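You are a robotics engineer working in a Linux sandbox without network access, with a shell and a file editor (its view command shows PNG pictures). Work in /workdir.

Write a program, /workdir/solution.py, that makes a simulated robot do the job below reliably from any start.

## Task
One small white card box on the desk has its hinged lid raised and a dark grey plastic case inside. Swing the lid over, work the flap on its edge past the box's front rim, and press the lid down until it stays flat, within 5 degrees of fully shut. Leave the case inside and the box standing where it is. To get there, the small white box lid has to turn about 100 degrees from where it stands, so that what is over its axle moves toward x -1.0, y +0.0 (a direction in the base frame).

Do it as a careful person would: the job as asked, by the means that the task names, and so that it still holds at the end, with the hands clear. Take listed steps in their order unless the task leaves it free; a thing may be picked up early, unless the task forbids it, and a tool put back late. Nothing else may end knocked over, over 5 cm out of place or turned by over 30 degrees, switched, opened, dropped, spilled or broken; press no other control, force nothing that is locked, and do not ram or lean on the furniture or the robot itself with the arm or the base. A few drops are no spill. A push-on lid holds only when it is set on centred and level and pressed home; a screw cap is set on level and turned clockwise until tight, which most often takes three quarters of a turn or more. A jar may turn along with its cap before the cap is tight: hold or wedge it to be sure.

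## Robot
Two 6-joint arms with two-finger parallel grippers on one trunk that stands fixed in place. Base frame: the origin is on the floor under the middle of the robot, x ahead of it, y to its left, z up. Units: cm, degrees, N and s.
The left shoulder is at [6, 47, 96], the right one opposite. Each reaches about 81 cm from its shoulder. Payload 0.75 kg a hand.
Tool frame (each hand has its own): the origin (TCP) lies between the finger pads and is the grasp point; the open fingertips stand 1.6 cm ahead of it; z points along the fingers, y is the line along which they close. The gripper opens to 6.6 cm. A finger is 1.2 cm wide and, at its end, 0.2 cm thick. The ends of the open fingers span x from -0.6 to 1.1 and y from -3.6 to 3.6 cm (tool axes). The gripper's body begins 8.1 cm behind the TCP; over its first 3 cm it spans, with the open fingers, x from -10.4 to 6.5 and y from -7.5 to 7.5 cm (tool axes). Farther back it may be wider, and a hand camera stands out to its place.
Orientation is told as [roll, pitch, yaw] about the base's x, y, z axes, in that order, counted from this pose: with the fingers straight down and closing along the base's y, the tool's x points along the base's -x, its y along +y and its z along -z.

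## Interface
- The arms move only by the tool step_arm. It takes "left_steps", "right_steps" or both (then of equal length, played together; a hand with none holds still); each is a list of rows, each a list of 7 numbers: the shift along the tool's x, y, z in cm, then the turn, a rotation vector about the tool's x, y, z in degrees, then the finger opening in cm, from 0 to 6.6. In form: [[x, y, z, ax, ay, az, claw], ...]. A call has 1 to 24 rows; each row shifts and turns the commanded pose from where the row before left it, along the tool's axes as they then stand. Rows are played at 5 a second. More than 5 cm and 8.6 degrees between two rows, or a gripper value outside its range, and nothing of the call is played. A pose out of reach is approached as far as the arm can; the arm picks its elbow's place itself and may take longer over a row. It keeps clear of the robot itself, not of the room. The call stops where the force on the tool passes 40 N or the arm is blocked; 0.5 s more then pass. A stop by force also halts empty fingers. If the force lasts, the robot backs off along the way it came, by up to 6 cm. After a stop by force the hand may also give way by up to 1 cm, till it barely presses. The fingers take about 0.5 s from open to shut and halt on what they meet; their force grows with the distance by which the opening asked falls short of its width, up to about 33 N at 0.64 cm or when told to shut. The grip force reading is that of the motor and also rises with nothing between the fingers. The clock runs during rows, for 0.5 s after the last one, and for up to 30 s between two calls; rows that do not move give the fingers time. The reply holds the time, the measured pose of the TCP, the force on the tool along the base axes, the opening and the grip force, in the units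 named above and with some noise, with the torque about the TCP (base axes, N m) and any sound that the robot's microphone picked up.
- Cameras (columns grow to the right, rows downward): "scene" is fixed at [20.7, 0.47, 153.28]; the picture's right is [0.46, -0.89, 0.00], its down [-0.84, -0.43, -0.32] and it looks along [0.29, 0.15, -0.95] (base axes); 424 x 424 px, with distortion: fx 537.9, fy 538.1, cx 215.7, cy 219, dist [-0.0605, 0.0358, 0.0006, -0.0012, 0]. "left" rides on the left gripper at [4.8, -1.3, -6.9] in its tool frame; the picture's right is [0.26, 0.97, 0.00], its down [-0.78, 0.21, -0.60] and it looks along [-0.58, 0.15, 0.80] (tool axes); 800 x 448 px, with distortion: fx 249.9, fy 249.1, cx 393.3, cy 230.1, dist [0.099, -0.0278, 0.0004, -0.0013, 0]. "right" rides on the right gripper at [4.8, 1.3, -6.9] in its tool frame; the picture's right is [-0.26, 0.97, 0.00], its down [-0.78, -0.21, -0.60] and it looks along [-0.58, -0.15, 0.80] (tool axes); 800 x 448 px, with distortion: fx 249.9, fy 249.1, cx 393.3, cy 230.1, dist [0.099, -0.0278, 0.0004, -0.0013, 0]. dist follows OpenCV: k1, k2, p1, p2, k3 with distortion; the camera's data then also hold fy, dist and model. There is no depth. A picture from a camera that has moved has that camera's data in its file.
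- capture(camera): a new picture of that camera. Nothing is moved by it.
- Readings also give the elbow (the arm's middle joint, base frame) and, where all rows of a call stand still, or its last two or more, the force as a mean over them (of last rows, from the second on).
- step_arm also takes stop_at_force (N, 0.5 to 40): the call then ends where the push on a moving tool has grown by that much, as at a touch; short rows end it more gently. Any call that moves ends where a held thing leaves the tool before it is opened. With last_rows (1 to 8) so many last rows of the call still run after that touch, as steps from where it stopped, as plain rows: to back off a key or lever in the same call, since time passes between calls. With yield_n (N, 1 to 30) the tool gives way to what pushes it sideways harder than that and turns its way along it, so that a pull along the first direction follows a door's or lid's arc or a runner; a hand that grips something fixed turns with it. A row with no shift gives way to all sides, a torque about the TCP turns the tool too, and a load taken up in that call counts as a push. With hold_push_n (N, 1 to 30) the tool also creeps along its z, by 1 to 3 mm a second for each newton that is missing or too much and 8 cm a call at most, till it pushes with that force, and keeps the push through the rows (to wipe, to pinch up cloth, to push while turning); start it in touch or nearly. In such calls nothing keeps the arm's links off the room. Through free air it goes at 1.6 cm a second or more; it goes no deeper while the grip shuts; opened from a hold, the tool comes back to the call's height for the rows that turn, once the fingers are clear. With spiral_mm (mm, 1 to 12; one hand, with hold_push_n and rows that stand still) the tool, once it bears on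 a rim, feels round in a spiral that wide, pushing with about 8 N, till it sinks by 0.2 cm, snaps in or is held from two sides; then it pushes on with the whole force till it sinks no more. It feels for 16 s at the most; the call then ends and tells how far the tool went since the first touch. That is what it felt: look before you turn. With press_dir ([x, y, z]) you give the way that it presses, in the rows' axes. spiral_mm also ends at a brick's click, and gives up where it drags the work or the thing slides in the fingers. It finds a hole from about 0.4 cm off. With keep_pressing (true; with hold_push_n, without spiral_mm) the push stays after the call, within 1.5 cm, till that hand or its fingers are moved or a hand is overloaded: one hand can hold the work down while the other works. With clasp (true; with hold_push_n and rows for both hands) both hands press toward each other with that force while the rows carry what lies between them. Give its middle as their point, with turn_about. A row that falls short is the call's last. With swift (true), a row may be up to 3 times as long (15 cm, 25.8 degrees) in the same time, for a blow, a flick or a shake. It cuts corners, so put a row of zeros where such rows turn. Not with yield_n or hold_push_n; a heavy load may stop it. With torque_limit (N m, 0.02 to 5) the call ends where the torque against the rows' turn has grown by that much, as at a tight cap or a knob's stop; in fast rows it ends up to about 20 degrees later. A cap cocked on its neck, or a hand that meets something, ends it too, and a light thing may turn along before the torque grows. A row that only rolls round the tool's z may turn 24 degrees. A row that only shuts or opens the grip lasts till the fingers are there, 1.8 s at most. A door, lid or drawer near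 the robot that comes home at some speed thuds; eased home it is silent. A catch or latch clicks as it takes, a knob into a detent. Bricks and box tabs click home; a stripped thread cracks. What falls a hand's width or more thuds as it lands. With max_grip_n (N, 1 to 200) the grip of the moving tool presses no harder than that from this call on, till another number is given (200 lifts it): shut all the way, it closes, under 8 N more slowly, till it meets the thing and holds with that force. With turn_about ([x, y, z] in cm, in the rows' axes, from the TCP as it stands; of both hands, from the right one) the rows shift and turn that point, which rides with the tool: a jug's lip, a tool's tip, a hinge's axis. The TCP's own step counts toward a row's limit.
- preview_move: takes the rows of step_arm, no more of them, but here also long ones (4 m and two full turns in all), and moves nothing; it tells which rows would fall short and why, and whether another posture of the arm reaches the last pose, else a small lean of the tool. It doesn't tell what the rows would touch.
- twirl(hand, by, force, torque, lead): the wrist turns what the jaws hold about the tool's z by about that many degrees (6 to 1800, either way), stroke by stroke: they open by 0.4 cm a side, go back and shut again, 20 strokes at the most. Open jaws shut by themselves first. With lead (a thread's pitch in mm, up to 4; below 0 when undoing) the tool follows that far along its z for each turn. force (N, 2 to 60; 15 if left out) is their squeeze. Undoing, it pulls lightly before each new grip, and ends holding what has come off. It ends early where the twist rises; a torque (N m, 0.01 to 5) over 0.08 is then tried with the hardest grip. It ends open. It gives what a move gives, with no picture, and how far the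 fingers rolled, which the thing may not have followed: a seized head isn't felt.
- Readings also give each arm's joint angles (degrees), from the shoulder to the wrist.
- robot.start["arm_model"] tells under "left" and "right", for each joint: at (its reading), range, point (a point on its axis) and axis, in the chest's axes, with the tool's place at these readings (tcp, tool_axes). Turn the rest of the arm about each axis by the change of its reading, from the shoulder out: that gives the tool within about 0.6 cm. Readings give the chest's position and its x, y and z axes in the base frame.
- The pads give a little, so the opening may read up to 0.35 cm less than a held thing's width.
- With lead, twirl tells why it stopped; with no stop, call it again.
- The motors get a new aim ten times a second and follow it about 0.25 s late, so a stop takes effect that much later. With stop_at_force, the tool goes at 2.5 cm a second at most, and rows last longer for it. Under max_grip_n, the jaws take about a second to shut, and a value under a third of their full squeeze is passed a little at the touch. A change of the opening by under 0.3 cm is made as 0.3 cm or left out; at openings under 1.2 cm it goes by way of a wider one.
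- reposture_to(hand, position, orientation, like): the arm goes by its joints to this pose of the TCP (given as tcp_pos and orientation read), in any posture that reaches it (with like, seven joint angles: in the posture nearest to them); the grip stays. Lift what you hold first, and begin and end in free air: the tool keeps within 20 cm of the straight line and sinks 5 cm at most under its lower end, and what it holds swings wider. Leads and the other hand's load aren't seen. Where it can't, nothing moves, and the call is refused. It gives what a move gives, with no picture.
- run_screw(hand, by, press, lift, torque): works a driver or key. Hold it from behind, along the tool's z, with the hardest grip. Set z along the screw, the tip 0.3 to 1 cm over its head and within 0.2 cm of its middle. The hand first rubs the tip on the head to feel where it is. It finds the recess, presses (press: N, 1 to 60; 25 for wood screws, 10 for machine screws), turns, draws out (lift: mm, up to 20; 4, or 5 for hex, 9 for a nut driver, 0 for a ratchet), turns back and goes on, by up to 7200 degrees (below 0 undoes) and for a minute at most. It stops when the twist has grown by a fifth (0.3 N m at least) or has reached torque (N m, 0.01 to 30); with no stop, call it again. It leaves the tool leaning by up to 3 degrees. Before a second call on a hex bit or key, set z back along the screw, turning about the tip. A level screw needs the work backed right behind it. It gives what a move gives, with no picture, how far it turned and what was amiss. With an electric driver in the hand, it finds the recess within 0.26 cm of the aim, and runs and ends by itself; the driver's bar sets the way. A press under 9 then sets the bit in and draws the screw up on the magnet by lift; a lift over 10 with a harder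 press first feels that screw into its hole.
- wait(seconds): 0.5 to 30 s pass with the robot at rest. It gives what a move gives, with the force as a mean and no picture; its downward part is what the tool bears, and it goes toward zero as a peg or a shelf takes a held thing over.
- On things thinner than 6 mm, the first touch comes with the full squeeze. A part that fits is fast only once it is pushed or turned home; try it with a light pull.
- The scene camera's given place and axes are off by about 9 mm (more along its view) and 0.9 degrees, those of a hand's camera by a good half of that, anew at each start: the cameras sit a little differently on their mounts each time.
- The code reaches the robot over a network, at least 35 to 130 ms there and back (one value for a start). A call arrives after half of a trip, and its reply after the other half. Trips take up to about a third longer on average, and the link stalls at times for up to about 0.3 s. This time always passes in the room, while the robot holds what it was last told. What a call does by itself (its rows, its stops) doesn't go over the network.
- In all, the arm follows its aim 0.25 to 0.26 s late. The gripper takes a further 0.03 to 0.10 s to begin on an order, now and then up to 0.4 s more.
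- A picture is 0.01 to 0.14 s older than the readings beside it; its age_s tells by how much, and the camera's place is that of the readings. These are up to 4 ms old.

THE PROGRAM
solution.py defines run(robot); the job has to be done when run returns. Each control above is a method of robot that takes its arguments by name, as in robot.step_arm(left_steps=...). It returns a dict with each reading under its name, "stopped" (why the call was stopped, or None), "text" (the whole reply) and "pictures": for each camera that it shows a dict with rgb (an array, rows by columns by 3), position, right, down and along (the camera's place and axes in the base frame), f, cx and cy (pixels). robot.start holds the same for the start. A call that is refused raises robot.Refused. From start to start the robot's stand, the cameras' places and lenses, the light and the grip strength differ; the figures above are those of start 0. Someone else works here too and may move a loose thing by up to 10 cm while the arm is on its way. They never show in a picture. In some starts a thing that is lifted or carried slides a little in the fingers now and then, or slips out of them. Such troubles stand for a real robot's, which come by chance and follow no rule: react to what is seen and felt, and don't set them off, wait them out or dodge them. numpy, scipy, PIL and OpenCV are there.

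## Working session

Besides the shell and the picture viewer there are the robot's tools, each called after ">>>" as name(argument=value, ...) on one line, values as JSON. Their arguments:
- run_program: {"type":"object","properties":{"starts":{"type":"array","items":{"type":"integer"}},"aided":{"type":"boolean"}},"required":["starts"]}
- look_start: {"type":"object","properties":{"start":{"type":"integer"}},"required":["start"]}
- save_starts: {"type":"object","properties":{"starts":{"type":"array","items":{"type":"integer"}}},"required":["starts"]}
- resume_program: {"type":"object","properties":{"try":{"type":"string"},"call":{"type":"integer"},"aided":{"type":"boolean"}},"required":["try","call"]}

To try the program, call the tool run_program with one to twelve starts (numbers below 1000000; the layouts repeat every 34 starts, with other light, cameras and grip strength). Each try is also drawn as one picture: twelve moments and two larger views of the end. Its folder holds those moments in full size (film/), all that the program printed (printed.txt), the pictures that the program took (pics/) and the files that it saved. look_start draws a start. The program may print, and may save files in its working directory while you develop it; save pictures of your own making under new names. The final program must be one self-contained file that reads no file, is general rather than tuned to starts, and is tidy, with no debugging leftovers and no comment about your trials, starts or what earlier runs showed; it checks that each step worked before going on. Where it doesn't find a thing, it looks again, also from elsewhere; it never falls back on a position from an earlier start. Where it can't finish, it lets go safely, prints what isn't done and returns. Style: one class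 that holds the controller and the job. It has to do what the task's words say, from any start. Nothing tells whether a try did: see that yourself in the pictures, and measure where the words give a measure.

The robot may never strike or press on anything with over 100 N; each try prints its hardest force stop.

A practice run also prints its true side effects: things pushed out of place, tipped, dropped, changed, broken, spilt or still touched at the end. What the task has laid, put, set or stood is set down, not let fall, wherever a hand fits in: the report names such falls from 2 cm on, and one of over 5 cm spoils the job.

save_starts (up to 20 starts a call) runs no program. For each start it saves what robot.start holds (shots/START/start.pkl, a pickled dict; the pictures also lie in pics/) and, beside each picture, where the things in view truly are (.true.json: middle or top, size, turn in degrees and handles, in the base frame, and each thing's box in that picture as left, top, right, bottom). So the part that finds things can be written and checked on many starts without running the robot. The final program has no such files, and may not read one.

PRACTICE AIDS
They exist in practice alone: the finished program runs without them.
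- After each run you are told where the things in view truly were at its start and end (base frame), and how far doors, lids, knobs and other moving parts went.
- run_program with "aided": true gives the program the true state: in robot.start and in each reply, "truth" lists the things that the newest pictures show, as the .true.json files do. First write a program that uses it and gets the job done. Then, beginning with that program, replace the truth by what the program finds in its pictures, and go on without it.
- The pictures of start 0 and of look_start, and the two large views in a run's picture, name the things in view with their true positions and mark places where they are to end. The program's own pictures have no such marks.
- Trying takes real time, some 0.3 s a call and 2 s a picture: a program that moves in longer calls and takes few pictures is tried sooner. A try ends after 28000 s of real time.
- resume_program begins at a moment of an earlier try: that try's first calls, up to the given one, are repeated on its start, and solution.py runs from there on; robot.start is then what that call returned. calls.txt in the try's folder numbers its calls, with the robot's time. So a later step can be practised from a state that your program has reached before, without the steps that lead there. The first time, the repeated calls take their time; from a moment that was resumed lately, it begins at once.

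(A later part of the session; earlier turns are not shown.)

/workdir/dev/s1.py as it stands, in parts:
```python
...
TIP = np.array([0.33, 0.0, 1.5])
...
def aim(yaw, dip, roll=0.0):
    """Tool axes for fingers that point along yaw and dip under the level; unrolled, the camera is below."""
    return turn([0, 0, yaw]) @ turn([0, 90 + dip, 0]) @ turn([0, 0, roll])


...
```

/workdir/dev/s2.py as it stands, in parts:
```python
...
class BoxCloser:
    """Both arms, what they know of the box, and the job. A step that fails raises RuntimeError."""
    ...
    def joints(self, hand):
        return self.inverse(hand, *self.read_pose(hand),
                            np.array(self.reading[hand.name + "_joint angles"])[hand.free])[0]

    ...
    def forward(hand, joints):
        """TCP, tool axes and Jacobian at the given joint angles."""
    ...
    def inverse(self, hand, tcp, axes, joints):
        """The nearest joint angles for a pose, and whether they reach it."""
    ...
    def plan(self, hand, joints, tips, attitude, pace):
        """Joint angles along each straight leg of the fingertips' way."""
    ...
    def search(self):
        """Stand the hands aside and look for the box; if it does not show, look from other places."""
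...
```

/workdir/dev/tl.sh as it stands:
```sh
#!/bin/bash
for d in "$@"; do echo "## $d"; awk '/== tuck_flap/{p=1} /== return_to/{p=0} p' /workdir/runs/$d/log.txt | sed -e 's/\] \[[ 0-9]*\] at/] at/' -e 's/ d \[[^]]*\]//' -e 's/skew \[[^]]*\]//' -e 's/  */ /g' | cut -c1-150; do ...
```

```bash
cd /workdir; ls runs | tail -40; dev/tl.sh 034_start2049 034_start2052; python3 - <<'P'
import json,numpy as np
np.set_printoptions(precision=2,suppress=True,linewidth=200)
for d in ('034_start2049','034_start2052'):
    print(d)
    for l in open(f'/workdir/runs/{d}/joints.jsonl'):
        j=json.loads(l)
        if j['h']=='right' and j['stage'] in('tuck_flap','press_lid','take_posts'): print(j['stage'][:4],'%.1f'%j['t'],np.array(j['j']),np.array(j['j'])-j['o'],np.array(j['up']),np.array(j['dn']))
P
```

```text
028_start77
028_start82
028_start89
029_start33
029_start40
029_start71
030_start71
031_start34
031_start35
031_start36
032_start1000
032_start1001
032_start1002
032_start1003
032_start1004
032_start1005
032_start1006
032_start1007
032_start1008
032_start1009
032_start1010
032_start1011
033_start2006
033_start2007
033_start2008
033_start2009
033_start2012
033_start2015
033_start2018
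033_start2040
033_start2043
033_start2046
033_start2049
033_start2052
034_start2049
034_start2052
035_start2052
036_start2052
037_start2052
038_start2052
## 034_start2049
== tuck_flap
t=51.9 r -> [-5.5 0.5 5.5] err [-0.6 -0.27 -0.3 ] ('L', array([3.56, 3.8 , 1.57]))
 #44 r ok lid 17.9 sp 37 [76 50 36] at [-5.95 0.22 5.09] fits 1 [152] TRUE [50.2, 6.0, 71.9] -88.0 lid 18.0 splay 36.9
t=53.9 r -> [-4.24 2.6 4.56] err [-0.33 -0.41 -0.64] ('L', array([3.54, 3.77, 1.6 ]))
 #45 r ok lid 18.2 sp 37 [68 45 28] at [-4.52 2.25 3.87] s 1.99 o 0.72 fits 1 [166] TRUE [50.2, 6.0, 71.9] -88.0 lid 18.0 splay 36.9
t=55.3 r -> [-3.38 3.15 4.28] err [-0.22 -0.47 -0.4 ] ('L', array([3.55, 3.75, 1.65]))
 #46 r ok lid 18.4 sp 36 [55 39 29] at [-3.57 2.67 3.88] s 1.22 o 0.17 fits 1 [175] TRUE [50.2, 6.0, 71.9] -88.0 lid 18.0 splay 36.9
t=57.9 r -> [-2.77 3.3 4.08] err [-0.15 -0.63 -0.37] ('L', array([3.59, 3.71, 1.75]))
 #47 r ok lid 16.4 sp 17 [34 38 24] at [-3.06 2.61 3.72] s 0.73 o 0.14 fits 1 [171] TRUE [50.3, 6.0, 71.9] -88.0 lid 16.1 splay 18.1
t=60.2 r -> [-2.45 3.3 3.94] err [-0.37 -0.49 -0.39] ('L', array([3.66, 3.76, 1.84]))
 #48 r ok lid 12.5 sp -20 [39 58 19] at [-2.85 2.76 3.55] s 0.28 o 0.25 fits 1 [174] TRUE [50.4, 6.1, 72.0] -89.0 lid 11.1 splay 10.9
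t=62.3 r -> [-2.45 3.3 3.48] err [-0.32 -0.57 -0.18] ('L', array([3.69, 3.72, 1.93]))
 #49 r ok lid 10.4 sp -19 [33 58 21] at [-2.89 2.71 3.33] s 0.28 o 0.27 fits 1 [162] TRUE [50.5, 6.1, 71.9] -89.0 lid 9.3 splay 12.2
t=65.2 r -> [-2.64 3.3 2.81] err [-0.16 -0.38 -0.02] ('L', array([3.71, 3.7 , 1.99]))
t=68.7 r -> [-3.9 2.9 3.6] err [-0.55 -0.41 -1.09] ('L', array([3.71, 3.67, 2.07]))
t=70.0 l -> [4.3 8. 5. ] err [-0.08 0. -0.26] ('L', array([4.22, 8. , 4.74]))
## 034_start2052
== tuck_flap
t=48.2 r -> [-5.5 0.5 5.5] err [ 0.02 -0.08 0.03] ('L', array([3.73, 3.65, 1.65]))
 #42 r ok lid 18.9 sp 37 [79 49 37] at [-5.29 0.56 5.75] fits 1 [186] TRUE [50.3, 6.0, 71.9] -89.0 lid 18.7 splay 36.9
t=50.2 r -> [-4.2 2.6 4.69] err [ 0.08 -0.02 -0.17] ('L', array([3.72, 3.63, 1.7 ]))
 #43 r ok lid 19.3 sp 36 [67 44 32] at [-3.94 2.62 4.68] s 1.15 o 0.96 fits 1 [157] TRUE [50.3, 6.0, 71.9] -89.0 lid 18.7 splay 36.9
t=51.4 r -> [-3.35 3.15 4.4 ] err [0.16 0.05 0.08] ('L', array([3.69, 3.62, 1.75]))
 #44 r ok lid 19.3 sp 35 [38 42 19] at [-3.16 3.23 4.49] s 0.61 o 0.38 fits 1 [176] TRUE [50.3, 6.0, 71.9] -89.0 lid 18.7 splay 36.9
t=53.8 r -> [-2.74 3.3 4.19] err [-0.09 0.11 -0.14] ('L', array([3.73, 3.62, 1.81]))
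 #45 r ok lid 17.7 sp 15 [55 38 25] at [-2.85 3.36 4.04] s 0.47 o 0.12 fits 1 [167] TRUE [50.3, 6.0, 71.9] -89.0 lid 17.3 splay 14.0
t=55.8 r -> [-2.45 3.3 3.94] err [-0.31 0.14 -0.11] ('L', array([3.76, 3.62, 1.86]))
 #46 r ok lid 14.2 sp 9 [36 45 22] at [-2.79 3.35 3.84] s 0.25 o 0.11 fits 1 [162] TRUE [50.3, 6.1, 72.0] -90.0 lid 13.7 splay 10.4
t=57.3 r -> [-2.35 3.3 3.91] err [-0.36 0.22 -0.21] ('L', array([3.81, 3.68, 1.91]))
 #47 r ok lid 13.4 sp 2 [52 43 27] at [-2.79 3.38 3.72] s 0.27 o 0.11 fits 1 [150] TRUE [50.4, 6.2, 72.0] -91.0 lid 13.0 splay 3.2
t=58.9 r -> [-2.26 3.3 3.88] err [-0.27 0.12 -0.22] ('L', array([3.88, 3.69, 1.96]))
 #48 r ok lid 13.8 sp -20 [53 45 25] at [-2.65 3.32 3.61] s 0.38 o 0.09 fits 1 [153] TRUE [50.5, 6.2, 72.0] -90.0 lid 16.3 splay -20.0
t=60.8 r -> [-2.45 3.3 3.48] err [-0.15 0.07 -0.17] ('L', array([3.91, 3.69, 2.01]))
 #49 r ok lid 13.2 sp -20 [51 56 24] at [-2.61 3.42 3.29] s 0.64 o 0.07 fits 1 [153] TRUE [50.6, 6.2, 72.0] -90.0 lid 13.6 splay -20.0
t=64.1 r -> [-2.64 3.3 2.81] err [0.01 0.17 0.04] ('L', array([3.96, 3.69, 2.1 ]))
t=67.3 r -> [-3.9 2.9 3.6] err [-0.08 0.06 -0.5 ] ('L', array([3.9 , 3.58, 2.17]))
t=68.7 l -> [4.3 8. 5. ] err [-0.17 0.14 -0.32] ('L', array([4.13, 8.14, 4.68]))
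034_start2049
take 8.1 [ 58.38  52.03  52.67 -15.87  55.67 -49.93] [-0.06 -0.39 -0.05 -0.22  0.57  0.38] [-0.17 -0.55 -0.66  0.    0.05  0.  ] [0.08 1.64 0.35 0.   0.48 0.  ]
take 14.2 [ 55.09  41.17  88.38 -83.02   5.62  -1.36] [  1.1    1.81  -3.26  68.86  -1.1  -65.64] [-0.14 -0.45 -0.66  0.    0.05  0.  ] [0.08 1.64 0.23 0.   0.5  0.  ]
take 18.0 [ 59.81  43.82  89.9  -75.61  11.91  -2.38] [  0.81  -1.26  -2.36  30.93   0.86 -28.27] [-0.14 -0.45 -0.84  0.   -0.13  0.  ] [0.26 1.74 0.23 0.   0.5  0.  ]
tuck 51.9 [ 59.22  52.45  74.42 -48.19  13.77 -32.  ] [  0.96  -0.78  -1.66  22.14   4.78 -19.27] [ 0.04 -0.81 -1.02  0.    0.05  0.  ] [0.26 1.74 0.23 0.   0.5  0.  ]
tuck 53.9 [ 58.97  58.26  64.58 -36.82  16.62 -43.85] [  0.71  -0.11  -2.46  14.73   5.69 -12.13] [ 0.04 -0.79 -1.02  0.    0.05  0.  ] [0.44 1.74 0.05 0.   0.68 0.  ]
tuck 55.3 [ 58.36  59.86  61.38 -33.33  17.26 -47.9 ] [ 0.64 -0.06 -2.26 11.42  5.67 -8.96] [ 0.04 -0.43 -1.02  0.    0.05  0.  ] [ 0.52  1.74 -0.13  0.    0.86  0.  ]
tuck 57.9 [ 57.9   60.97  59.23 -31.02  18.38 -50.52] [ 0.64  0.09 -2.53 10.08  5.57 -7.61] [ 0.04 -0.21 -1.02  0.    0.05  0.  ] [ 0.56  1.74 -0.31  0.    1.04  0.  ]
tuck 60.2 [ 57.76  61.87  57.64 -29.39  18.94 -52.21] [ 0.87  0.15 -2.66  9.14  5.87 -6.46] [ 0.04 -0.21 -1.02  0.    0.05  0.  ] [ 0.56  1.74 -0.31  0.    1.04  0.  ]
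tuck 62.3 [ 57.73  62.24  57.4  -29.88  18.91 -51.89] [ 0.85 -0.19 -2.39  9.22  5.83 -6.72] [ 0.04 -0.21 -1.02  0.    0.05  0.  ] [ 0.56  1.74 -0.31  0.    1.04  0.  ]
tuck 65.2 [ 57.64  63.11  57.25 -31.43  17.24 -50.15] [ 0.81 -0.2  -2.01  9.42  5.71 -6.81] [ 0.04 -0.21 -1.02  0.    0.05  0.  ] [ 0.56  1.74 -0.31  0.    1.04  0.  ]
tuck 68.7 [ 58.87  61.    62.06 -37.69  16.15 -43.13] [ 0.51  2.76 -3.06 11.06  5.38 -8.37] [ 0.04 -0.21 -1.02  0.    0.05  0.  ] [ 0.56  1.74 -0.31  0.    1.04  0.  ]
pres 82.4 [ 54.98  56.41  68.68 -30.23  11.29 -53.62] [  0.87  -0.71  -1.15  14.61   5.37 -11.73] [ 0.04 -0.21 -1.2   0.    0.2   0.  ] [ 0.7   1.59 -0.31  0.    1.04  0.  ]
pres 84.6 [ 55.71  57.64  68.66 -34.67  10.29 -48.98] [  0.62  -0.96  -0.81  15.38   4.79 -12.52] [ 0.04 -0.51 -1.2   0.    0.2   0.  ] [ 0.75  1.59 -0.49  0.    1.22  0.  ]
pres 86.6 [ 55.71  57.83  68.48 -35.18   9.96 -48.48] [  0.61  -1.11  -0.86  16.17   4.59 -13.33] [ 0.04 -0.51 -1.2   0.    0.2   0.  ] [ 0.75  1.59 -0.49  0.    1.22  0.  ]
pres 88.8 [ 55.55  57.31  68.93 -32.67  11.22 -50.64] [  0.85   2.23  -2.23  15.85   5.24 -12.84] [ 0.04 -0.51 -1.2   0.    0.2   0.  ] [ 0.75  1.59 -0.49  0.    1.22  0.  ]
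034_start2052
take 7.7 [ 59.26  48.19  55.8  -16.12  56.76 -49.76] [-0.13 -0.59  0.59 -0.57  0.37  0.54] [-0.17 -0.55 -0.62  0.    0.01  0.  ] [0.08 1.64 0.35 0.   0.45 0.  ]
take 13.3 [ 57.38  37.87  87.89 -53.97  12.61 -27.35] [ 0.21  1.88 -0.75  0.72  0.77 -0.45] [-0.16 -0.57 -0.62  0.    0.01  0.  ] [0.08 1.64 0.42 0.   0.43 0.  ]
take 17.1 [ 56.27  45.06  89.53 -85.64  12.56   6.38] [-0.   -0.88 -0.6   1.3  -0.18 -1.53] [-0.16 -0.57 -0.66  0.    0.01  0.  ] [0.12 1.79 0.42 0.   0.53 0.  ]
tuck 48.2 [ 56.32  52.78  75.3  -67.25  13.37 -12.97] [-0.25 -0.88  0.52  0.87 -0.1  -1.31] [-0.16 -0.76 -0.64  0.   -0.05  0.  ] [0.08 1.79 0.42 0.   0.53 0.  ]
tuck 50.2 [ 56.54  58.46  65.94 -54.92  15.38 -25.77] [-0.26 -0.53  0.1   0.72  0.   -1.36] [-0.19 -0.83 -0.64  0.   -0.06  0.  ] [0.08 1.79 0.45 0.   0.53 0.  ]
tuck 51.4 [ 56.29  60.47  62.18 -50.48  16.24 -30.39] [ 0.02 -0.48 -0.18  0.7   0.21 -1.19] [-0.21 -0.65 -0.64  0.   -0.04  0.  ] [0.08 1.79 0.35 0.   0.53 0.  ]
tuck 53.8 [ 56.07  61.73  60.41 -48.42  16.43 -32.68] [ 0.22 -0.27 -0.12 -0.01  0.22 -0.37] [-0.21 -0.55 -0.64  0.    0.03  0.  ] [0.06 1.79 0.19 0.   0.53 0.  ]
tuck 55.8 [ 56.    62.26  59.68 -47.39  16.51 -33.83] [ 0.39 -0.53  0.3  -0.25  0.2  -0.05] [-0.21 -0.55 -0.64  0.    0.03  0.  ] [0.06 1.79 0.19 0.   0.53 0.  ]
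tuck 57.3 [ 55.98  62.8   58.92 -46.83  16.47 -34.43] [ 0.44 -0.37  0.25 -0.6  -0.02  0.35] [-0.21 -0.55 -0.64  0.    0.03  0.  ] [0.06 1.79 0.19 0.   0.53 0.  ]
tuck 58.9 [ 55.81  63.31  57.97 -45.65  16.72 -35.83] [ 0.33 -0.4   0.34 -0.71 -0.08  0.32] [-0.21 -0.55 -0.64  0.    0.03  0.  ] [0.06 1.79 0.19 0.   0.53 0.  ]
tuck 60.8 [ 55.79  63.88  57.35 -45.24  16.81 -36.1 ] [ 0.31 -0.39  0.15  0.2   0.01 -0.55] [-0.21 -0.55 -0.64  0.    0.03  0.  ] [0.06 1.79 0.19 0.   0.53 0.  ]
tuck 64.1 [ 55.89  64.51  57.16 -47.46  16.46 -33.75] [-0.11 -0.32 -1.14  0.2   0.67 -0.57] [-0.21 -0.55 -0.64  0.    0.03  0.  ] [0.06 1.79 0.19 0.   0.53 0.  ]
tuck 67.3 [ 56.67  61.69  62.46 -53.65  15.47 -26.88] [-0.18  2.44 -1.08  0.5   0.37 -0.95] [-0.21 -0.55 -0.64  0.    0.03  0.  ] [0.06 1.79 0.19 0.   0.53 0.  ]
pres 80.7 [ 54.29  59.08  65.2  -56.63  14.19 -24.55] [ 0.22 -0.3  -0.27  1.44  0.69 -1.56] [-0.21 -0.55 -0.74  0.   -0.11  0.  ] [0.04 1.74 0.19 0.   0.53 0.  ]
pres 84.1 [ 54.13  59.14  68.58 -70.81  12.44 -10.29] [ 0.15 -0.6  -0.09 -2.29  0.27  2.  ] [-0.21 -0.4  -0.74  0.   -0.11  0.  ] [0.1  1.74 0.05 0.   0.58 0.  ]
pres 86.1 [ 54.01  59.19  68.68 -70.36  12.19 -10.77] [ 0.03 -0.9   0.02 -1.06  0.1   0.72] [-0.21 -0.4  -0.74  0.   -0.11  0.  ] [0.1  1.74 0.05 0.   0.58 0.  ]
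pres 88.3 [ 54.16  58.11  69.21 -65.94  13.06 -15.12] [-0.22  2.01 -0.24 -0.26 -0.15  0.01] [-0.21 -0.4  -0.74  0.   -0.11  0.  ] [0.1  1.74 0.05 0.   0.58 0.  ]
```

```bash
cd /workdir; head -14 runs/034_start2049/calls.txt; head -30 runs/034_start2049/log.txt | cut -c1-200; cat > solution.py <<'P'
def run(robot):
    print(robot.start['text'])
    print({k:v for k,v in robot.start.items() if k not in('pictures','text','arm_model','truth')})
    if 'arm_model' in robot.start: print(robot.start['arm_model']['right'])
P
```

```text
1 1.8 s step_arm
2 3.2 s step_arm
3 3.3 s capture
4 8.1 s step_arm
5 8.2 s capture
6 11.8 s step_arm
7 11.9 s capture
8 14.2 s step_arm
9 14.3 s capture
10 18.0 s step_arm
11 20.1 s step_arm
12 20.1 s capture
13 23.3 s step_arm
14 23.4 s capture
== search
== withdraw
scene True [52.6  7.3 70.5] 0.2 TRUE [50.4, 6.0, 71.9] -90.0 lid 99.6 splay 36.6
== take_posts
t=8.1 r -> [-9. -3. 12.] err [0.03 0.17 0.09]   
t=11.8 l -> [ 1. 16. 12.] err [0.05 0.01 0.08]   
stance right 2
t=14.2 r -> [-8.  -3.5 11.5] err [-0.26  0.06 -0.23]   
  #8 r ok  lid 99.6 sp 40 [138  27  36] [140  27  37] at [-4.94 -3.77 10.63] d [ 3.21  0.26 -0.21]  skew [-0.2 -0.2  2.1] fits 8 [176] TRUE [50.4, 6.0, 71.9] -90.0 lid 99.6 splay 36.6
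stance right 1
t=18.0 r -> [-8.  -3.5  6.5] err [-0.72  0.    0.28]   
stance left 0
t=20.1 l -> [-1. 10. 12.] err [ 0.07  0.11 -0.11]   
  #12 l ok  lid 99.7 sp 33 [133  95  18] [147  95  18] at [-1.29 11.24 12.43] d [-0.36  1.13  0.54]  skew [ 1.7  0.5 -2. ] fits 8 [173] TRUE [50.4, 6.0, 71.9] -90.0 lid 99.6 splay 36.6
stance left 0
t=23.3 l -> [-1. 10.  7.] err [ 0.25 -0.03  0.05]   
== survey
  #20 r ok  lid 99.6 sp 40 [130  28  35] [139  28  36] at [-8.89 -4.3   6.16] d [-0.1  -0.06 -0.04]  skew [ 0.1 -0.6  2.4] fits 8 [168] TRUE [50.4, 6.0, 71.9] -90.0 lid 99.6 splay 36.6
  #28 l ok  lid 99.4 sp 40 [134  40  40] [147  40  43] at [-0.77 10.14  7.07] d [-0.02  0.17  0.02]  skew [ 1.6  0.5 -2.1] fits 8 [150] TRUE [50.4, 6.0, 71.9] -90.0 lid 99.6 splay 36.6
== swing_lid
t=29.8 l -> [5.96 8.5  7.02] err [ 0.02 -0.02 -0.1 ]   
  #35 l ok  lid 100.9 sp 37 [128  14   0] [130  14   0] at [5.85 7.91 7.19] d [ 0.02 -0.23 -0.06]  skew [ 2.3 -0.1 -1. ] fits 1 [154] TRUE [50.4, 6.0, 71.9] -90.0 lid 99.6 splay 36.6
t=31.8 l -> [6.16 3.   7.37] err [ 0.03  0.05 -0.21]   
t=36.5 l -> [-0.96  3.    5.88] err [-0.05  0.16 -0.5 ]   
  #36 r ok  lid 31.5 sp 37 [129  73  41] [129  75  45] at [-8.84 -4.37  5.91] d [ 0.1   0.04 -0.02]  skew [ 0.1 -0.8  2.3] fits 1 [168] TRUE [50.4, 6.0, 71.9] -90.0 lid 31.3 splay 36.9
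t=38.7 l -> [-1.59  2.82  4.84] err [0.13 0.11 0.11]   
  #37 r ok  lid 21.2 sp 39 [117  73  43] [119  76  44] at [-8.86 -4.37  5.88] d [-0.01  0.01 -0.  ]  skew [-0.  -0.7  2.4] fits 1 [166] TRUE [50.4, 6.0, 71.9] -90.0 lid 21.1 splay 36.9
t=39.8 l -> [-1.51  2.94  4.79] err [ 0.02  0.13 -0.07]   
  #38 r ok  lid 19.2 sp 40 [118  71  43] [118  76  44] at [-8.86 -4.39  5.86] d [ 0.01 -0.01  0.  ]  skew [-0.1 -0.7  2.4] fits 1 [166] TRUE [50.4, 6.0, 71.9] -90.0 lid 19.1 splay 36.9
t=41.4 l -> [-1.49  3.87  6.22] err [-0.07 -0.05 -0.07]   
```

>>> resume_program(try="034_start2049", call=8)

```text
start 2049: the program ran to its end; ended at 14 s after 0 calls; force stops 0; side effects: none; picture: runs/040_start2049/film.png
truly, at the start (base frame, cm): small white box lid middle [54.0, 6.1, 76.4], turned to 99.6 degrees (shut 0.0, open 150.0); small white box tuck flap middle [54.1, 6.1, 79.5], turned to -36.6 degrees (shut -40.0, open 20.0); board case middle [50.5, 6.0, 72.0], turned -90.0 degrees; small white box middle [50.4, 6.0, 71.9], turned -90.0 degrees; brown camera box middle [55.5, 5.1, 73.0], turned -91.0 degrees; brown camera box lid middle [57.0, 5.1, 73.0], turned to -0.0 degrees (shut 0.0, open 150.0); right speaker grille middle [81.1, 28.3, 84.9], turned -91.0 degrees; right ear cup middle [66.7, 3.1, 75.6], turned to 0.0 degrees (shut 0.0, open 25.0); computer mouse middle [45.8, 35.5, 59.0], turned -77.0 degrees; wooden writing slope middle [55.7, 62.4, 74.1], turned -89.0 degrees; headphones middle [69.6, -3.9, 74.4], turned -90.0 degrees; desk crank middle [40.7, 9.6, 60.2], turned to -0.0 degrees (shut 0.0, open 14400.0); mouse mat middle [48.9, 35.4, 56.9], turned -90.0 degrees
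truly, at the end (base frame, cm): small white box lid middle [54.0, 6.1, 76.4], turned to 99.6 degrees (shut 0.0, open 150.0); small white box tuck flap middle [54.1, 6.1, 79.5], turned to -36.6 degrees (shut -40.0, open 20.0); board case middle [50.5, 6.0, 72.0], turned -90.0 degrees; small white box middle [50.4, 6.0, 71.9], turned -90.0 degrees; brown camera box middle [55.5, 5.1, 73.0], turned -91.0 degrees; brown camera box lid middle [57.0, 5.1, 73.0], turned to -0.0 degrees (shut 0.0, open 150.0); right ear cup middle [66.7, 3.1, 75.6], turned to 0.0 degrees (shut 0.0, open 25.0); desk crank middle [40.7, 9.6, 60.2], turned to -0.0 degrees (shut 0.0, open 14400.0); right speaker grille middle [81.1, 28.3, 84.9], turned -91.0 degrees; headphones middle [69.6, -3.9, 74.4], turned -90.0 degrees; left ear cup middle [72.5, 3.1, 75.6], turned to -0.0 degrees (shut 0.0, open -25.0); computer mouse middle [45.8, 35.5, 59.0], turned -77.0 degrees; mouse mat middle [48.9, 35.4, 56.9], turned -90.0 degrees; headphone pouch middle [74.5, 0.8, 71.2], turned -90.0 degrees; right speaker middle [89.8, 28.2, 83.6], turned -91.0 degrees; right key middle [39.6, 47.0, 59.3], slid to -0.0 (shut 0.0, open 0.4)
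truly, parts that move: small white box lid turns from 0 (shut) to 150 (open) degrees: 99.6 at the start, 99.6 to 99.6 on the way, 99.6 at the end; small white box tuck flap turns from -40 (shut) to 20 (open) degrees: -36.6 at the start, -36.6 to -36.6 on the way, -36.6 at the end; brown camera box lid turns from 0 (shut) to 150 (open) degrees: -0 at the start, -0 to -0 on the way, -0 at the end; right ear cup turns from 0 (shut) to 25 (open) degrees: 0 at the start, 0 to 0 on the way, 0 at the end; desk crank turns from 0 (shut) to 14400 (open) degrees: -0 at the start, -0 to -0 on the way, -0 at the end; left ear cup turns from 0 (shut) to -25 (open) degrees: -0 at the start, -0 to -0 on the way, -0 at the end; right key slides from 0 (shut) to 4 (open) mm: -0 at the start, -0 to -0 on the way, -0 at the end

left_force: [-14.7, 3.5, 2.2]
left_torque: [0.02, -0.38, 0.13]
left_gripper_width: 6.59
left_grasp_force: 0.1
left_joint angles: [18.5, 35.8, 0.0, 83.0, 26.7, 52.0, -76.6]
left_elbow: [27.21, 39.87, 116.79]
right_tcp_pos: [43.38, 3.22, 82.73]
right_orientation: [-50.0, -0.8, 137.2]
right_force: [5.7, 13.3, -13.1]
right_torque: [-0.17, -0.12, -0.34]
right_gripper_width: 6.59
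right_grasp_force: 0.1
right_joint angles: [55.1, 41.2, 0.0, 88.3, -82.1, 5.6, -2.4]
right_elbow: [19.91, -27.1, 114.7]
right hand out of reach, approached as far as the arm can: row 7 (row 7: the arm can't take that pose from this posture; short by 0.3 cm and 4.0 degrees)
right joints allow a turn about the tool's z of: [180.0, -190.0]
chest position: [-0.0, -0.0, 96.02]
chest axes: [[1.0, 0.0, 0.0], [0.0, 1.0, 0.0], [0.0, 0.0, 1.0]]
{'stopped': None, 't': 14.2, 'left_tcp_pos': [53.69, 23.56, 84.1], 'left_orientation': [0.4, -24.0, -80.2], 'left_force': [-14.7, 3.5, 2.2], 'left_torque': [0.02, -0.38, 0.13], 'left_gripper_width': 6.59, 'left_grasp_force': 0.1, 'left_joint angles': [18.5, 35.8, 0.0, 83.0, 26.7, 52.0, -76.6], 'left_elbow': [27.21, 39.87, 116.79], 'right_tcp_pos': [43.38, 3.22, 82.73], 'right_orientation': [-50.0, -0.8, 137.2], 'right_force': [5.7, 13.3, -13.1], 'right_torque': [-0.17, -0.12, -0.34], 'right_gripper_width': 6.59, 'right_grasp_force': 0.1, 'right_joint angles': [55.1, 41.2, 0.0, 88.3, -82.1, 5.6, -2.4], 'right_elbow': [19.91, -27.1, 114.7], 'right hand out of reach, approached as far as the arm can': "row 7 (row 7: the arm can't take that pose from this posture; short by 0.3 cm and 4.0 degrees)", "right joints allow a turn about the tool's z of": [180.0, -190.0], 'chest position': [-0.0, -0.0, 96.02], 'chest axes': [[1.0, 0.0, 0.0], [0.0, 1.0, 0.0], [0.0, 0.0, 1.0]]}
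{'at': [52.48, 19.83, 0.0, 78.34, -0.09, 82.55, 52.43], 'range': [[-175.0, 175.0], [-104.0, 70.0], [0.0, 0.0], [2.0, 178.0], [-175.0, 175.0], [-105.0, 126.0], [-175.0, 175.0]], 'point': [[6.0, -47.0, -4.8], [6.0, -47.0, 0.0], [6.0, -47.0, 0.0], [15.61, -34.48, 26.2], [27.66, -18.78, 23.36], [33.69, -10.93, 21.94], [33.63, -11.04, 11.47]], 'axis': [[0.0, 0.0, 1.0], [-0.7932, 0.609, 0.0], [0.0, 0.0, 0.0], [-0.7932, 0.609, 0.0], [0.6028, 0.7852, -0.1421], [-0.7933, 0.6088, -0.0015], [-0.0064, -0.0108, -0.9999]], 'slides': [False, False, False, False, False, False, False], 'tcp': [33.57, -11.15, 1.97], 'tool_axes': [[-1.0, -0.0003, 0.0056], [-0.0004, 0.9999, -0.0108], [-0.0056, -0.0108, -0.9999]]}
```

```bash
cd /workdir; cp dev/final_v1.py solution.py; cat > dev/r7.py <<'P'
import pickle,sys
exec(open('/workdir/dev/s1.py').read()); exec(open('/workdir/dev/s2.py').read())
np.set_printoptions(precision=1,suppress=True,linewidth=220)
st=pickle.load(open('/workdir/shots/2049/start.pkl','rb'))
b=BoxCloser(SimpleNamespace(start=st)); h=b.right; h.limits=h.limits.copy(); h.limits[1,1]=100
N=b.NAIL
for box in ([50.6,6.2,70.65],[45.4,1,70.65]):
  print(box,'j2max/j5min')
  for dip in (36,42,48,54,60):
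    row=[]
    for yaw in (20,27,35,43,50,60,70,80):
        A=aim(yaw,dip,-90); off=A@(N-TIP)
        j=np.array([58.4,52,52.7,-15.9,55.7,-50])
        tips=[np.array(box)+p for p in (h.post+[0,0,5],h.post,np.array([-5.5,.5,5.5])-off,np.array([-2.3,3.3,3.8])-off,np.array([-2.64,3.3,2.8])-off,np.array([-1.8,.5,2.6])-off)]
        try:
            L=b.plan(h,j,tips,A,1); J=np.array([l[-1] for l in L]); a=np.vstack(L)
            row.append('%4.1f/%4.1f/%4.1f'%(J[:,1].max(),np.abs(a[:,4]).min(),np.abs(J[3:,4]).min()))
        except RuntimeError: row.append('      --      ')
    print(dip,' | '.join(row))
P
python3 dev/r7.py
python3 - <<'P'
import json,glob,numpy as np,re
for f in sorted(glob.glob('/workdir/runs/0[23]*/joints.jsonl')):
    s=int(re.search(r'start(\d+)',f).group(1))
    if s%34 not in (0,3,6,9,12): continue
    J=[json.loads(l) for l in open(f)]; R=[j for j in J if j['h']=='right']; a=np.array([j['j'] for j in R]); o=np.array([j['o'] for j in R])
    if len(a): print(f[14:28],'j2max %.1f j5min %.1f'%(a[:,1].max(),np.abs(a[:,4]).min()),'dj5 %.1f'%np.abs(a-o)[:,4].max(),re.findall(r'stance right (\d)',open(f.replace('joints.jsonl','log.txt')).read()))
P
```

```text
[50.6, 6.2, 70.65] j2max/j5min
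36 72.5/34.4/34.4 | 68.5/26.5/26.5 | 65.5/18.1/18.1 | 63.7/10.4/10.4 | 62.8/ 4.2/ 4.2 | 62.6/ 3.6/ 6.3 |       --       |       --      
42 73.7/33.0/35.7 | 69.4/26.1/27.6 | 66.2/18.5/19.1 | 64.3/10.9/11.2 | 63.3/ 4.0/ 6.0 |       --       |       --       |       --      
48 77.6/33.2/40.0 | 71.8/26.4/32.5 | 68.2/18.9/25.1 | 66.1/11.8/19.4 | 65.1/ 6.8/16.6 | 64.8/ 7.9/18.1 | 66.0/16.1/24.7 | 68.7/24.7/33.8
54       --       | 78.8/30.2/40.7 | 72.6/24.1/34.5 | 69.8/19.1/30.1 | 68.6/16.5/28.2 | 68.3/16.9/29.0 | 69.5/21.8/33.5 | 72.7/29.0/40.8
60       --       |       --       |       --       |       --       | 77.7/26.9/41.3 | 76.4/27.1/41.6 | 81.3/30.2/44.9 |       --      
[45.4, 1, 70.65] j2max/j5min
36 57.9/32.6/34.2 | 55.8/27.4/28.8 | 53.9/21.5/22.8 | 52.7/15.4/17.4 | 52.0/10.5/14.5 |       --       |       --       |       --      
42 57.2/31.0/31.0 | 55.1/24.7/24.7 | 53.2/17.9/17.9 | 52.0/11.7/11.7 | 51.4/ 5.9/ 5.9 | 51.2/ 2.1/ 6.2 |       --       |       --      
48 57.1/30.3/30.4 | 55.1/23.8/23.8 | 53.3/16.4/16.4 | 52.1/ 9.3/ 9.3 | 51.5/ 3.4/ 3.4 |       --       |       --       |       --      
54 57.8/29.9/32.8 | 55.9/24.1/26.9 | 54.2/17.6/20.7 | 53.1/11.4/15.5 | 52.4/ 6.7/12.8 | 52.2/ 6.4/13.7 | 52.7/13.3/19.3 | 54.0/21.2/26.8
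60 59.5/32.3/37.8 | 57.6/27.5/33.0 | 56.0/22.4/28.3 | 54.9/18.2/24.9 | 54.3/15.9/23.3 | 54.0/15.7/23.6 | 54.4/19.3/27.0 | 55.5/25.0/32.4
024_start12/jo j2max 63.5 j5min 7.8 dj5 0.7 ['0', '1']
027_start34/jo j2max 64.1 j5min 11.0 dj5 0.9 ['0', '0', '2', '1', '2', '1', '2', '1']
028_start71/jo j2max 49.9 j5min 9.8 dj5 1.2 ['0', '0', '0', '0', '1']
028_start77/jo j2max 62.9 j5min 6.4 dj5 0.9 ['1', '1']
029_start40/jo j2max 65.9 j5min 14.2 dj5 1.0 ['0', '0']
029_start71/jo j2max 66.3 j5min 14.1 dj5 0.9 ['0', '0', '0', '0']
030_start71/jo j2max 63.8 j5min 6.8 dj5 1.2 ['0', '1']
031_start34/jo j2max 67.3 j5min 8.4 dj5 1.0 ['0', '0', '1', '0', '1', '0']
034_start2049/ j2max 63.1 j5min 5.6 dj5 6.2 ['2', '1']
034_start2052/ j2max 64.5 j5min 12.2 dj5 0.8 ['1', '1']
```

```bash
cd /workdir; cat > dev/r8.py <<'P'
import pickle,sys,json
exec(open('/workdir/dev/s1.py').read()); exec(open('/workdir/dev/s2.py').read())
np.set_printoptions(precision=2,suppress=True,linewidth=220)
st=pickle.load(open('/workdir/shots/2049/start.pkl','rb'))
b=BoxCloser(SimpleNamespace(start=st)); h=b.right
R=[j for j in map(json.loads,open('/workdir/runs/034_start2049/joints.jsonl')) if j['h']=='right']
k=[i for i,j in enumerate(R) if abs(j['t']-14.2)<.1][0]
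def T(j): p,a,_=b.forward(h,np.array(j)); M=np.eye(4); M[:3,:3]=a; M[:3,3]=p; return M
for name,lag in (('measured',np.zeros(6)),('lagged',np.array([0.08,1.7,-0.66,0,0.5,0]))):
    D=T(np.array(R[k]['j'])-lag)@np.linalg.inv(T(R[k]['o']))
    print(name)
    for r in R[k+1:]:
        M=D@T(r['o']); o=b.inverse(h,M[:3,3],M[:3,:3],np.array(r['j']))[0]
        print('  ',r['t'],r['stage'][:5],np.array(r['j'])-o)
P
python3 dev/r8.py
```

```text
measured
   18.0 take_ [-0.38 -2.58  0.53 -3.52 -0.88  2.72]
   51.9 tuck_ [ 0.12 -2.77  1.6  -1.98 -0.12  1.68]
   53.9 tuck_ [ 0.   -2.42  1.05  0.28 -0.07 -0.71]
   55.3 tuck_ [-0.03 -2.52  1.37  0.1  -0.35 -0.6 ]
   57.9 tuck_ [-0.01 -2.4   1.1   0.74 -0.54 -1.17]
   60.2 tuck_ [ 0.24 -2.35  0.92  0.92 -0.28 -1.12]
   62.3 tuck_ [ 0.2  -2.64  1.07  0.9  -0.25 -1.28]
   65.2 tuck_ [ 0.14 -2.56  1.27  0.14 -0.26 -0.45]
   68.7 tuck_ [-0.13  0.16  0.93 -2.6  -0.66  2.35]
   72.0 retur [-0.15  0.06  0.03 -1.4  -0.31  1.15]
   82.4 press [ 0.06 -2.53  1.23  1.01 -0.34 -1.21]
   84.6 press [-0.22 -2.68  1.45 -1.67 -0.73  1.33]
   86.6 press [-0.24 -2.79  1.34 -1.65 -0.88  1.28]
   88.8 press [ 0.06  0.21  0.61 -0.2  -0.58  0.16]
   90.4 retur [-0.23  0.04  0.22 -2.7  -0.11  2.88]
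   96.2 withd [-0.29 -0.15  0.43 -3.2  -0.9   2.76]
   101.6 withd [-0.75 -0.72  1.31  0.72 -0.9  -1.85]
lagged
   18.0 take_ [-0.34 -0.82 -0.26 -3.29 -0.46  2.58]
   51.9 tuck_ [ 0.12 -0.96  0.63 -2.28  0.34  1.99]
   53.9 tuck_ [-0.01 -0.54 -0.08 -0.02  0.45 -0.44]
   55.3 tuck_ [-0.04 -0.61  0.18 -0.26  0.19 -0.28]
   57.9 tuck_ [-0.03 -0.48 -0.13  0.36  0.02 -0.85]
   60.2 tuck_ [ 0.22 -0.42 -0.33  0.52  0.28 -0.77]
   62.3 tuck_ [ 0.18 -0.7  -0.2   0.52  0.32 -0.97]
   65.2 tuck_ [ 0.12 -0.61 -0.01 -0.22  0.33 -0.16]
   68.7 tuck_ [-0.14  2.07 -0.24 -2.94 -0.13  2.65]
   72.0 retur [-0.1   1.81 -0.71 -1.17  0.13  0.99]
   82.4 press [ 0.05 -0.73  0.26 -0.19  0.12 -0.07]
   84.6 press [-0.23 -0.86  0.43 -2.69 -0.25  2.31]
   86.6 press [-0.25 -0.98  0.32 -2.65 -0.39  2.24]
   88.8 press [ 0.07  2.   -0.35 -1.36 -0.13  1.27]
   90.4 retur [-0.18  1.78 -0.53 -2.42  0.33  2.67]
   96.2 withd [-0.2   1.61 -0.22 -4.1  -0.55  3.81]
   101.6 withd [-0.    0.42  1.46  0.09 -1.28 -0.7 ]
```

```bash
cd /workdir; ls runs/033_start2052/pics | grep png | tr '\n' ' '; sed -n 50,75p runs/033_start2052/calls.txt | tr '\n' ';'; echo; cat dev/y1.py | head -40; awk '/== press_lid/{p=1} /== withdraw/{p=0} p' runs/034_start2052/log.txt | cut -c1-220; awk '/== press_lid/{p=1} /== withdraw/{p=0} p' runs/034_start2049/log.txt | cut -c1-220
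```

```text
000_left.png 000_right.png 000_scene.png 003_scene.png 005_right.png 008_left.png 011_right.png 015_left.png 017_right.png 018_left.png 023_left.png 027_right.png 029_right.png 033_left.png 035_right.png 037_right.png 040_right.png 042_right.png 044_right.png 047_right.png 049_right.png 051_right.png 054_right.png 056_right.png 058_right.png 061_right.png 070_right.png 071_left.png 073_left.png 077_right.png 081_right.png 087_right.png 088_left.png 092_left.png 096_left.png 106_scene.png 107_right.png 108_left.png 111_scene.png 112_right.png 113_left.png 116_scene.png 117_right.png 118_left.png 120_right.png 125_scene.png 126_right.png 127_left.png 130_scene.png 131_right.png 132_left.png 135_scene.png 136_right.png 137_left.png 139_right.png 144_scene.png 145_right.png 146_left.png 149_scene.png 150_right.png 151_left.png 154_scene.png 155_right.png 156_left.png 158_right.png 163_scene.png 164_right.png 165_left.png 168_scene.png 169_right.png 170_left.png 173_scene.png 174_right.png 175_left.png 177_right.png 50 62.5 s step_arm;51 62.6 s capture;52 65.2 s step_arm;53 68.6 s step_arm;54 70.0 s step_arm;55 71.8 s step_arm;56 73.2 s step_arm;57 74.6 s step_arm;58 74.7 s capture;59 75.9 s capture;60 78.1 s step_arm;61 78.2 s capture;62 79.3 s step_arm;63 82.3 s step_arm;64 82.4 s capture;65 86.2 s step_arm;66 88.2 s step_arm;67 88.2 s capture;68 90.3 s step_arm;69 91.9 s step_arm;70 92.9 s step_arm;71 93.9 s step_arm;72 94.0 s capture;73 100.5 s capture;74 109.5 s step_arm;75 109.6 s capture;
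import numpy as np
from scipy.spatial.transform import Rotation
def tell(d,tag):
    T={a['name']:a for a in d.get('truth',[])} if not isinstance(d.get('truth'),dict) else {a['name']:a for a in d['truth'].get('things',[])}
    b=T.get('small white box',{}); l=T.get('small white box lid',{}); f=T.get('small white box tuck flap',{})
    print(tag,d.get('t'),d['right_tcp_pos'],d['right_force'],d['right_torque'],d['right_joint angles'],d['right_orientation'],d['right_gripper_width'],d['right_grasp_force'],b.get('centre'),b.get('yaw'),l.get('now'),f.get('now'),[x for x in d.get('text','').split('\n') if 'heard' in x])
def run(robot):
    d=robot.start; tell(d,'start')
    c=robot.capture(camera='right'); tell({**d,'truth':c.get('truth')},'pic')
    R=Rotation.from_euler('xyz',d['right_orientation'],degrees=True).as_matrix()@np.diag([-1.,1,-1])
    for k in range(0):
        d=robot.step_arm(right_steps=[list(R.T@[0,0,0.3])+[0,0,0,1.1]]*2); c=robot.capture(camera='right'); tell({**d,'truth':c.get('truth')},'up')
== press_lid
t=80.7 r -> [-2.3  0.5  4.4] err [-0.14  0.2  -0.08]   
  #68 r ok  lid 7.4 sp -3 [59 67  0] [67 75  0] at [-2.01  1.34  4.66] d [0.42 0.63 0.34] s -1.36 o -0.60 skew [-0.1 -0.1 -3.8] fits 1 [182] TRUE [50.6, 6.2, 71.9] -90.0 lid 5.9 splay -4.1
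t=84.1 r -> [-2.3  0.5  3.3] err [-0.16 -0.04 -0.05]   
t=86.1 r -> [-2.3   0.5   3.05] err [-0.17 -0.13  0.06]   
  #69 r ok  lid 0.6 sp -3 [38 46  0] [39 47  0] at [-2.66  0.26  2.95] d [-0.2  -0.11 -0.16] s -0.30 o -0.11 skew [-0.3 -0.1 -4.2] fits 1 [169] TRUE [50.5, 6.2, 71.9] -90.0 lid -0.0 splay 0.2
t=88.3 r -> [-2.6  0.4  4.2] err [-0.21 -0.3  -0.64]   
== return_to_posts
t=90.1 r -> [-8.  -3.5  6.5] err [-0.07 -0.05 -0.07]   
t=91.1 l -> [-1. 10.  7.] err [-0.19 -0.04 -0.05]   
== survey
  #77 r ok  lid 0.3 sp -3 [64 62  0] [65 63  0] at [-8.25 -5.03  5.81] d [-0.21 -0.86 -0.25]  skew [-0.2 -1.3 -4.8] fits 8 [162] TRUE [50.6, 6.2, 71.9] -90.0 lid -0.0 splay 0.2
  #79 l ok  lid -0.2 sp -3 [ 48 110   0] [ 50 110   0] at [-1.07  9.94  6.94] d [ 0.07 -0.01  0.03]  skew [ 0.6 -1.3  1.2] fits 8 [174] TRUE [50.6, 6.2, 71.9] -90.0 lid -0.0 splay 0.2
== press_lid
t=82.4 r -> [-2.3  0.5  4.4] err [-0.34 -0.55 -0.12]   
  #68 r ok  lid 1.6 sp -3 [36 47  0] [37 47  0] at [-2.41 -0.25  4.04] d [ 0.23 -0.19 -0.25] s -1.28 o -0.37 skew [ 0.2 -1.1  5.3] fits 1 [195] TRUE [50.3, 6.2, 71.9] -87.0 lid 1.4 splay -1.1
t=84.6 r -> [-2.3  0.5  3.3] err [-0.81 -0.35 -0.36]   
t=86.6 r -> [-2.3   0.5   3.05] err [-0.77 -0.23 -0.13]   
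  #69 r ok  lid 0.5 sp -3 [35 44  0] [35 44  0] at [-3.05  0.11  2.94] d [ 0.02 -0.15  0.01] s -0.31 o 0.28 skew [ 0.1 -1.2  4.9] fits 1 [179] TRUE [50.3, 6.3, 71.9] -87.0 lid -0.0 splay 0.2
t=88.8 r -> [-2.6  0.4  4.2] err [-0.46 -0.81 -1.29]   
== return_to_posts
t=90.4 r -> [-8.  -3.5  6.5] err [-0.66 -0.38 -0.28]   
t=91.4 l -> [-1. 10.  7.] err [-0.02  0.06  0.11]   
== survey
  #71 r ok  lid 0.1 sp -3 [58 59  0] [58 59  0] at [-8.98 -4.15  5.98] d [-0.26  0.39  0.14]  skew [ 0.4 -0.4  5.8] fits 8 [171] TRUE [50.4, 6.2, 71.9] -87.0 lid -0.0 splay 0.2
  #79 l ok  lid 0.1 sp -3 [ 50 110   0] [ 51 110   0] at [-1.09  9.99  7.08] d [-0.12 -0.06 -0.04]  skew [1.8 0.5 0.6] fits 8 [163] TRUE [50.4, 6.2, 71.9] -87.0 lid -0.0 splay 0.2
```

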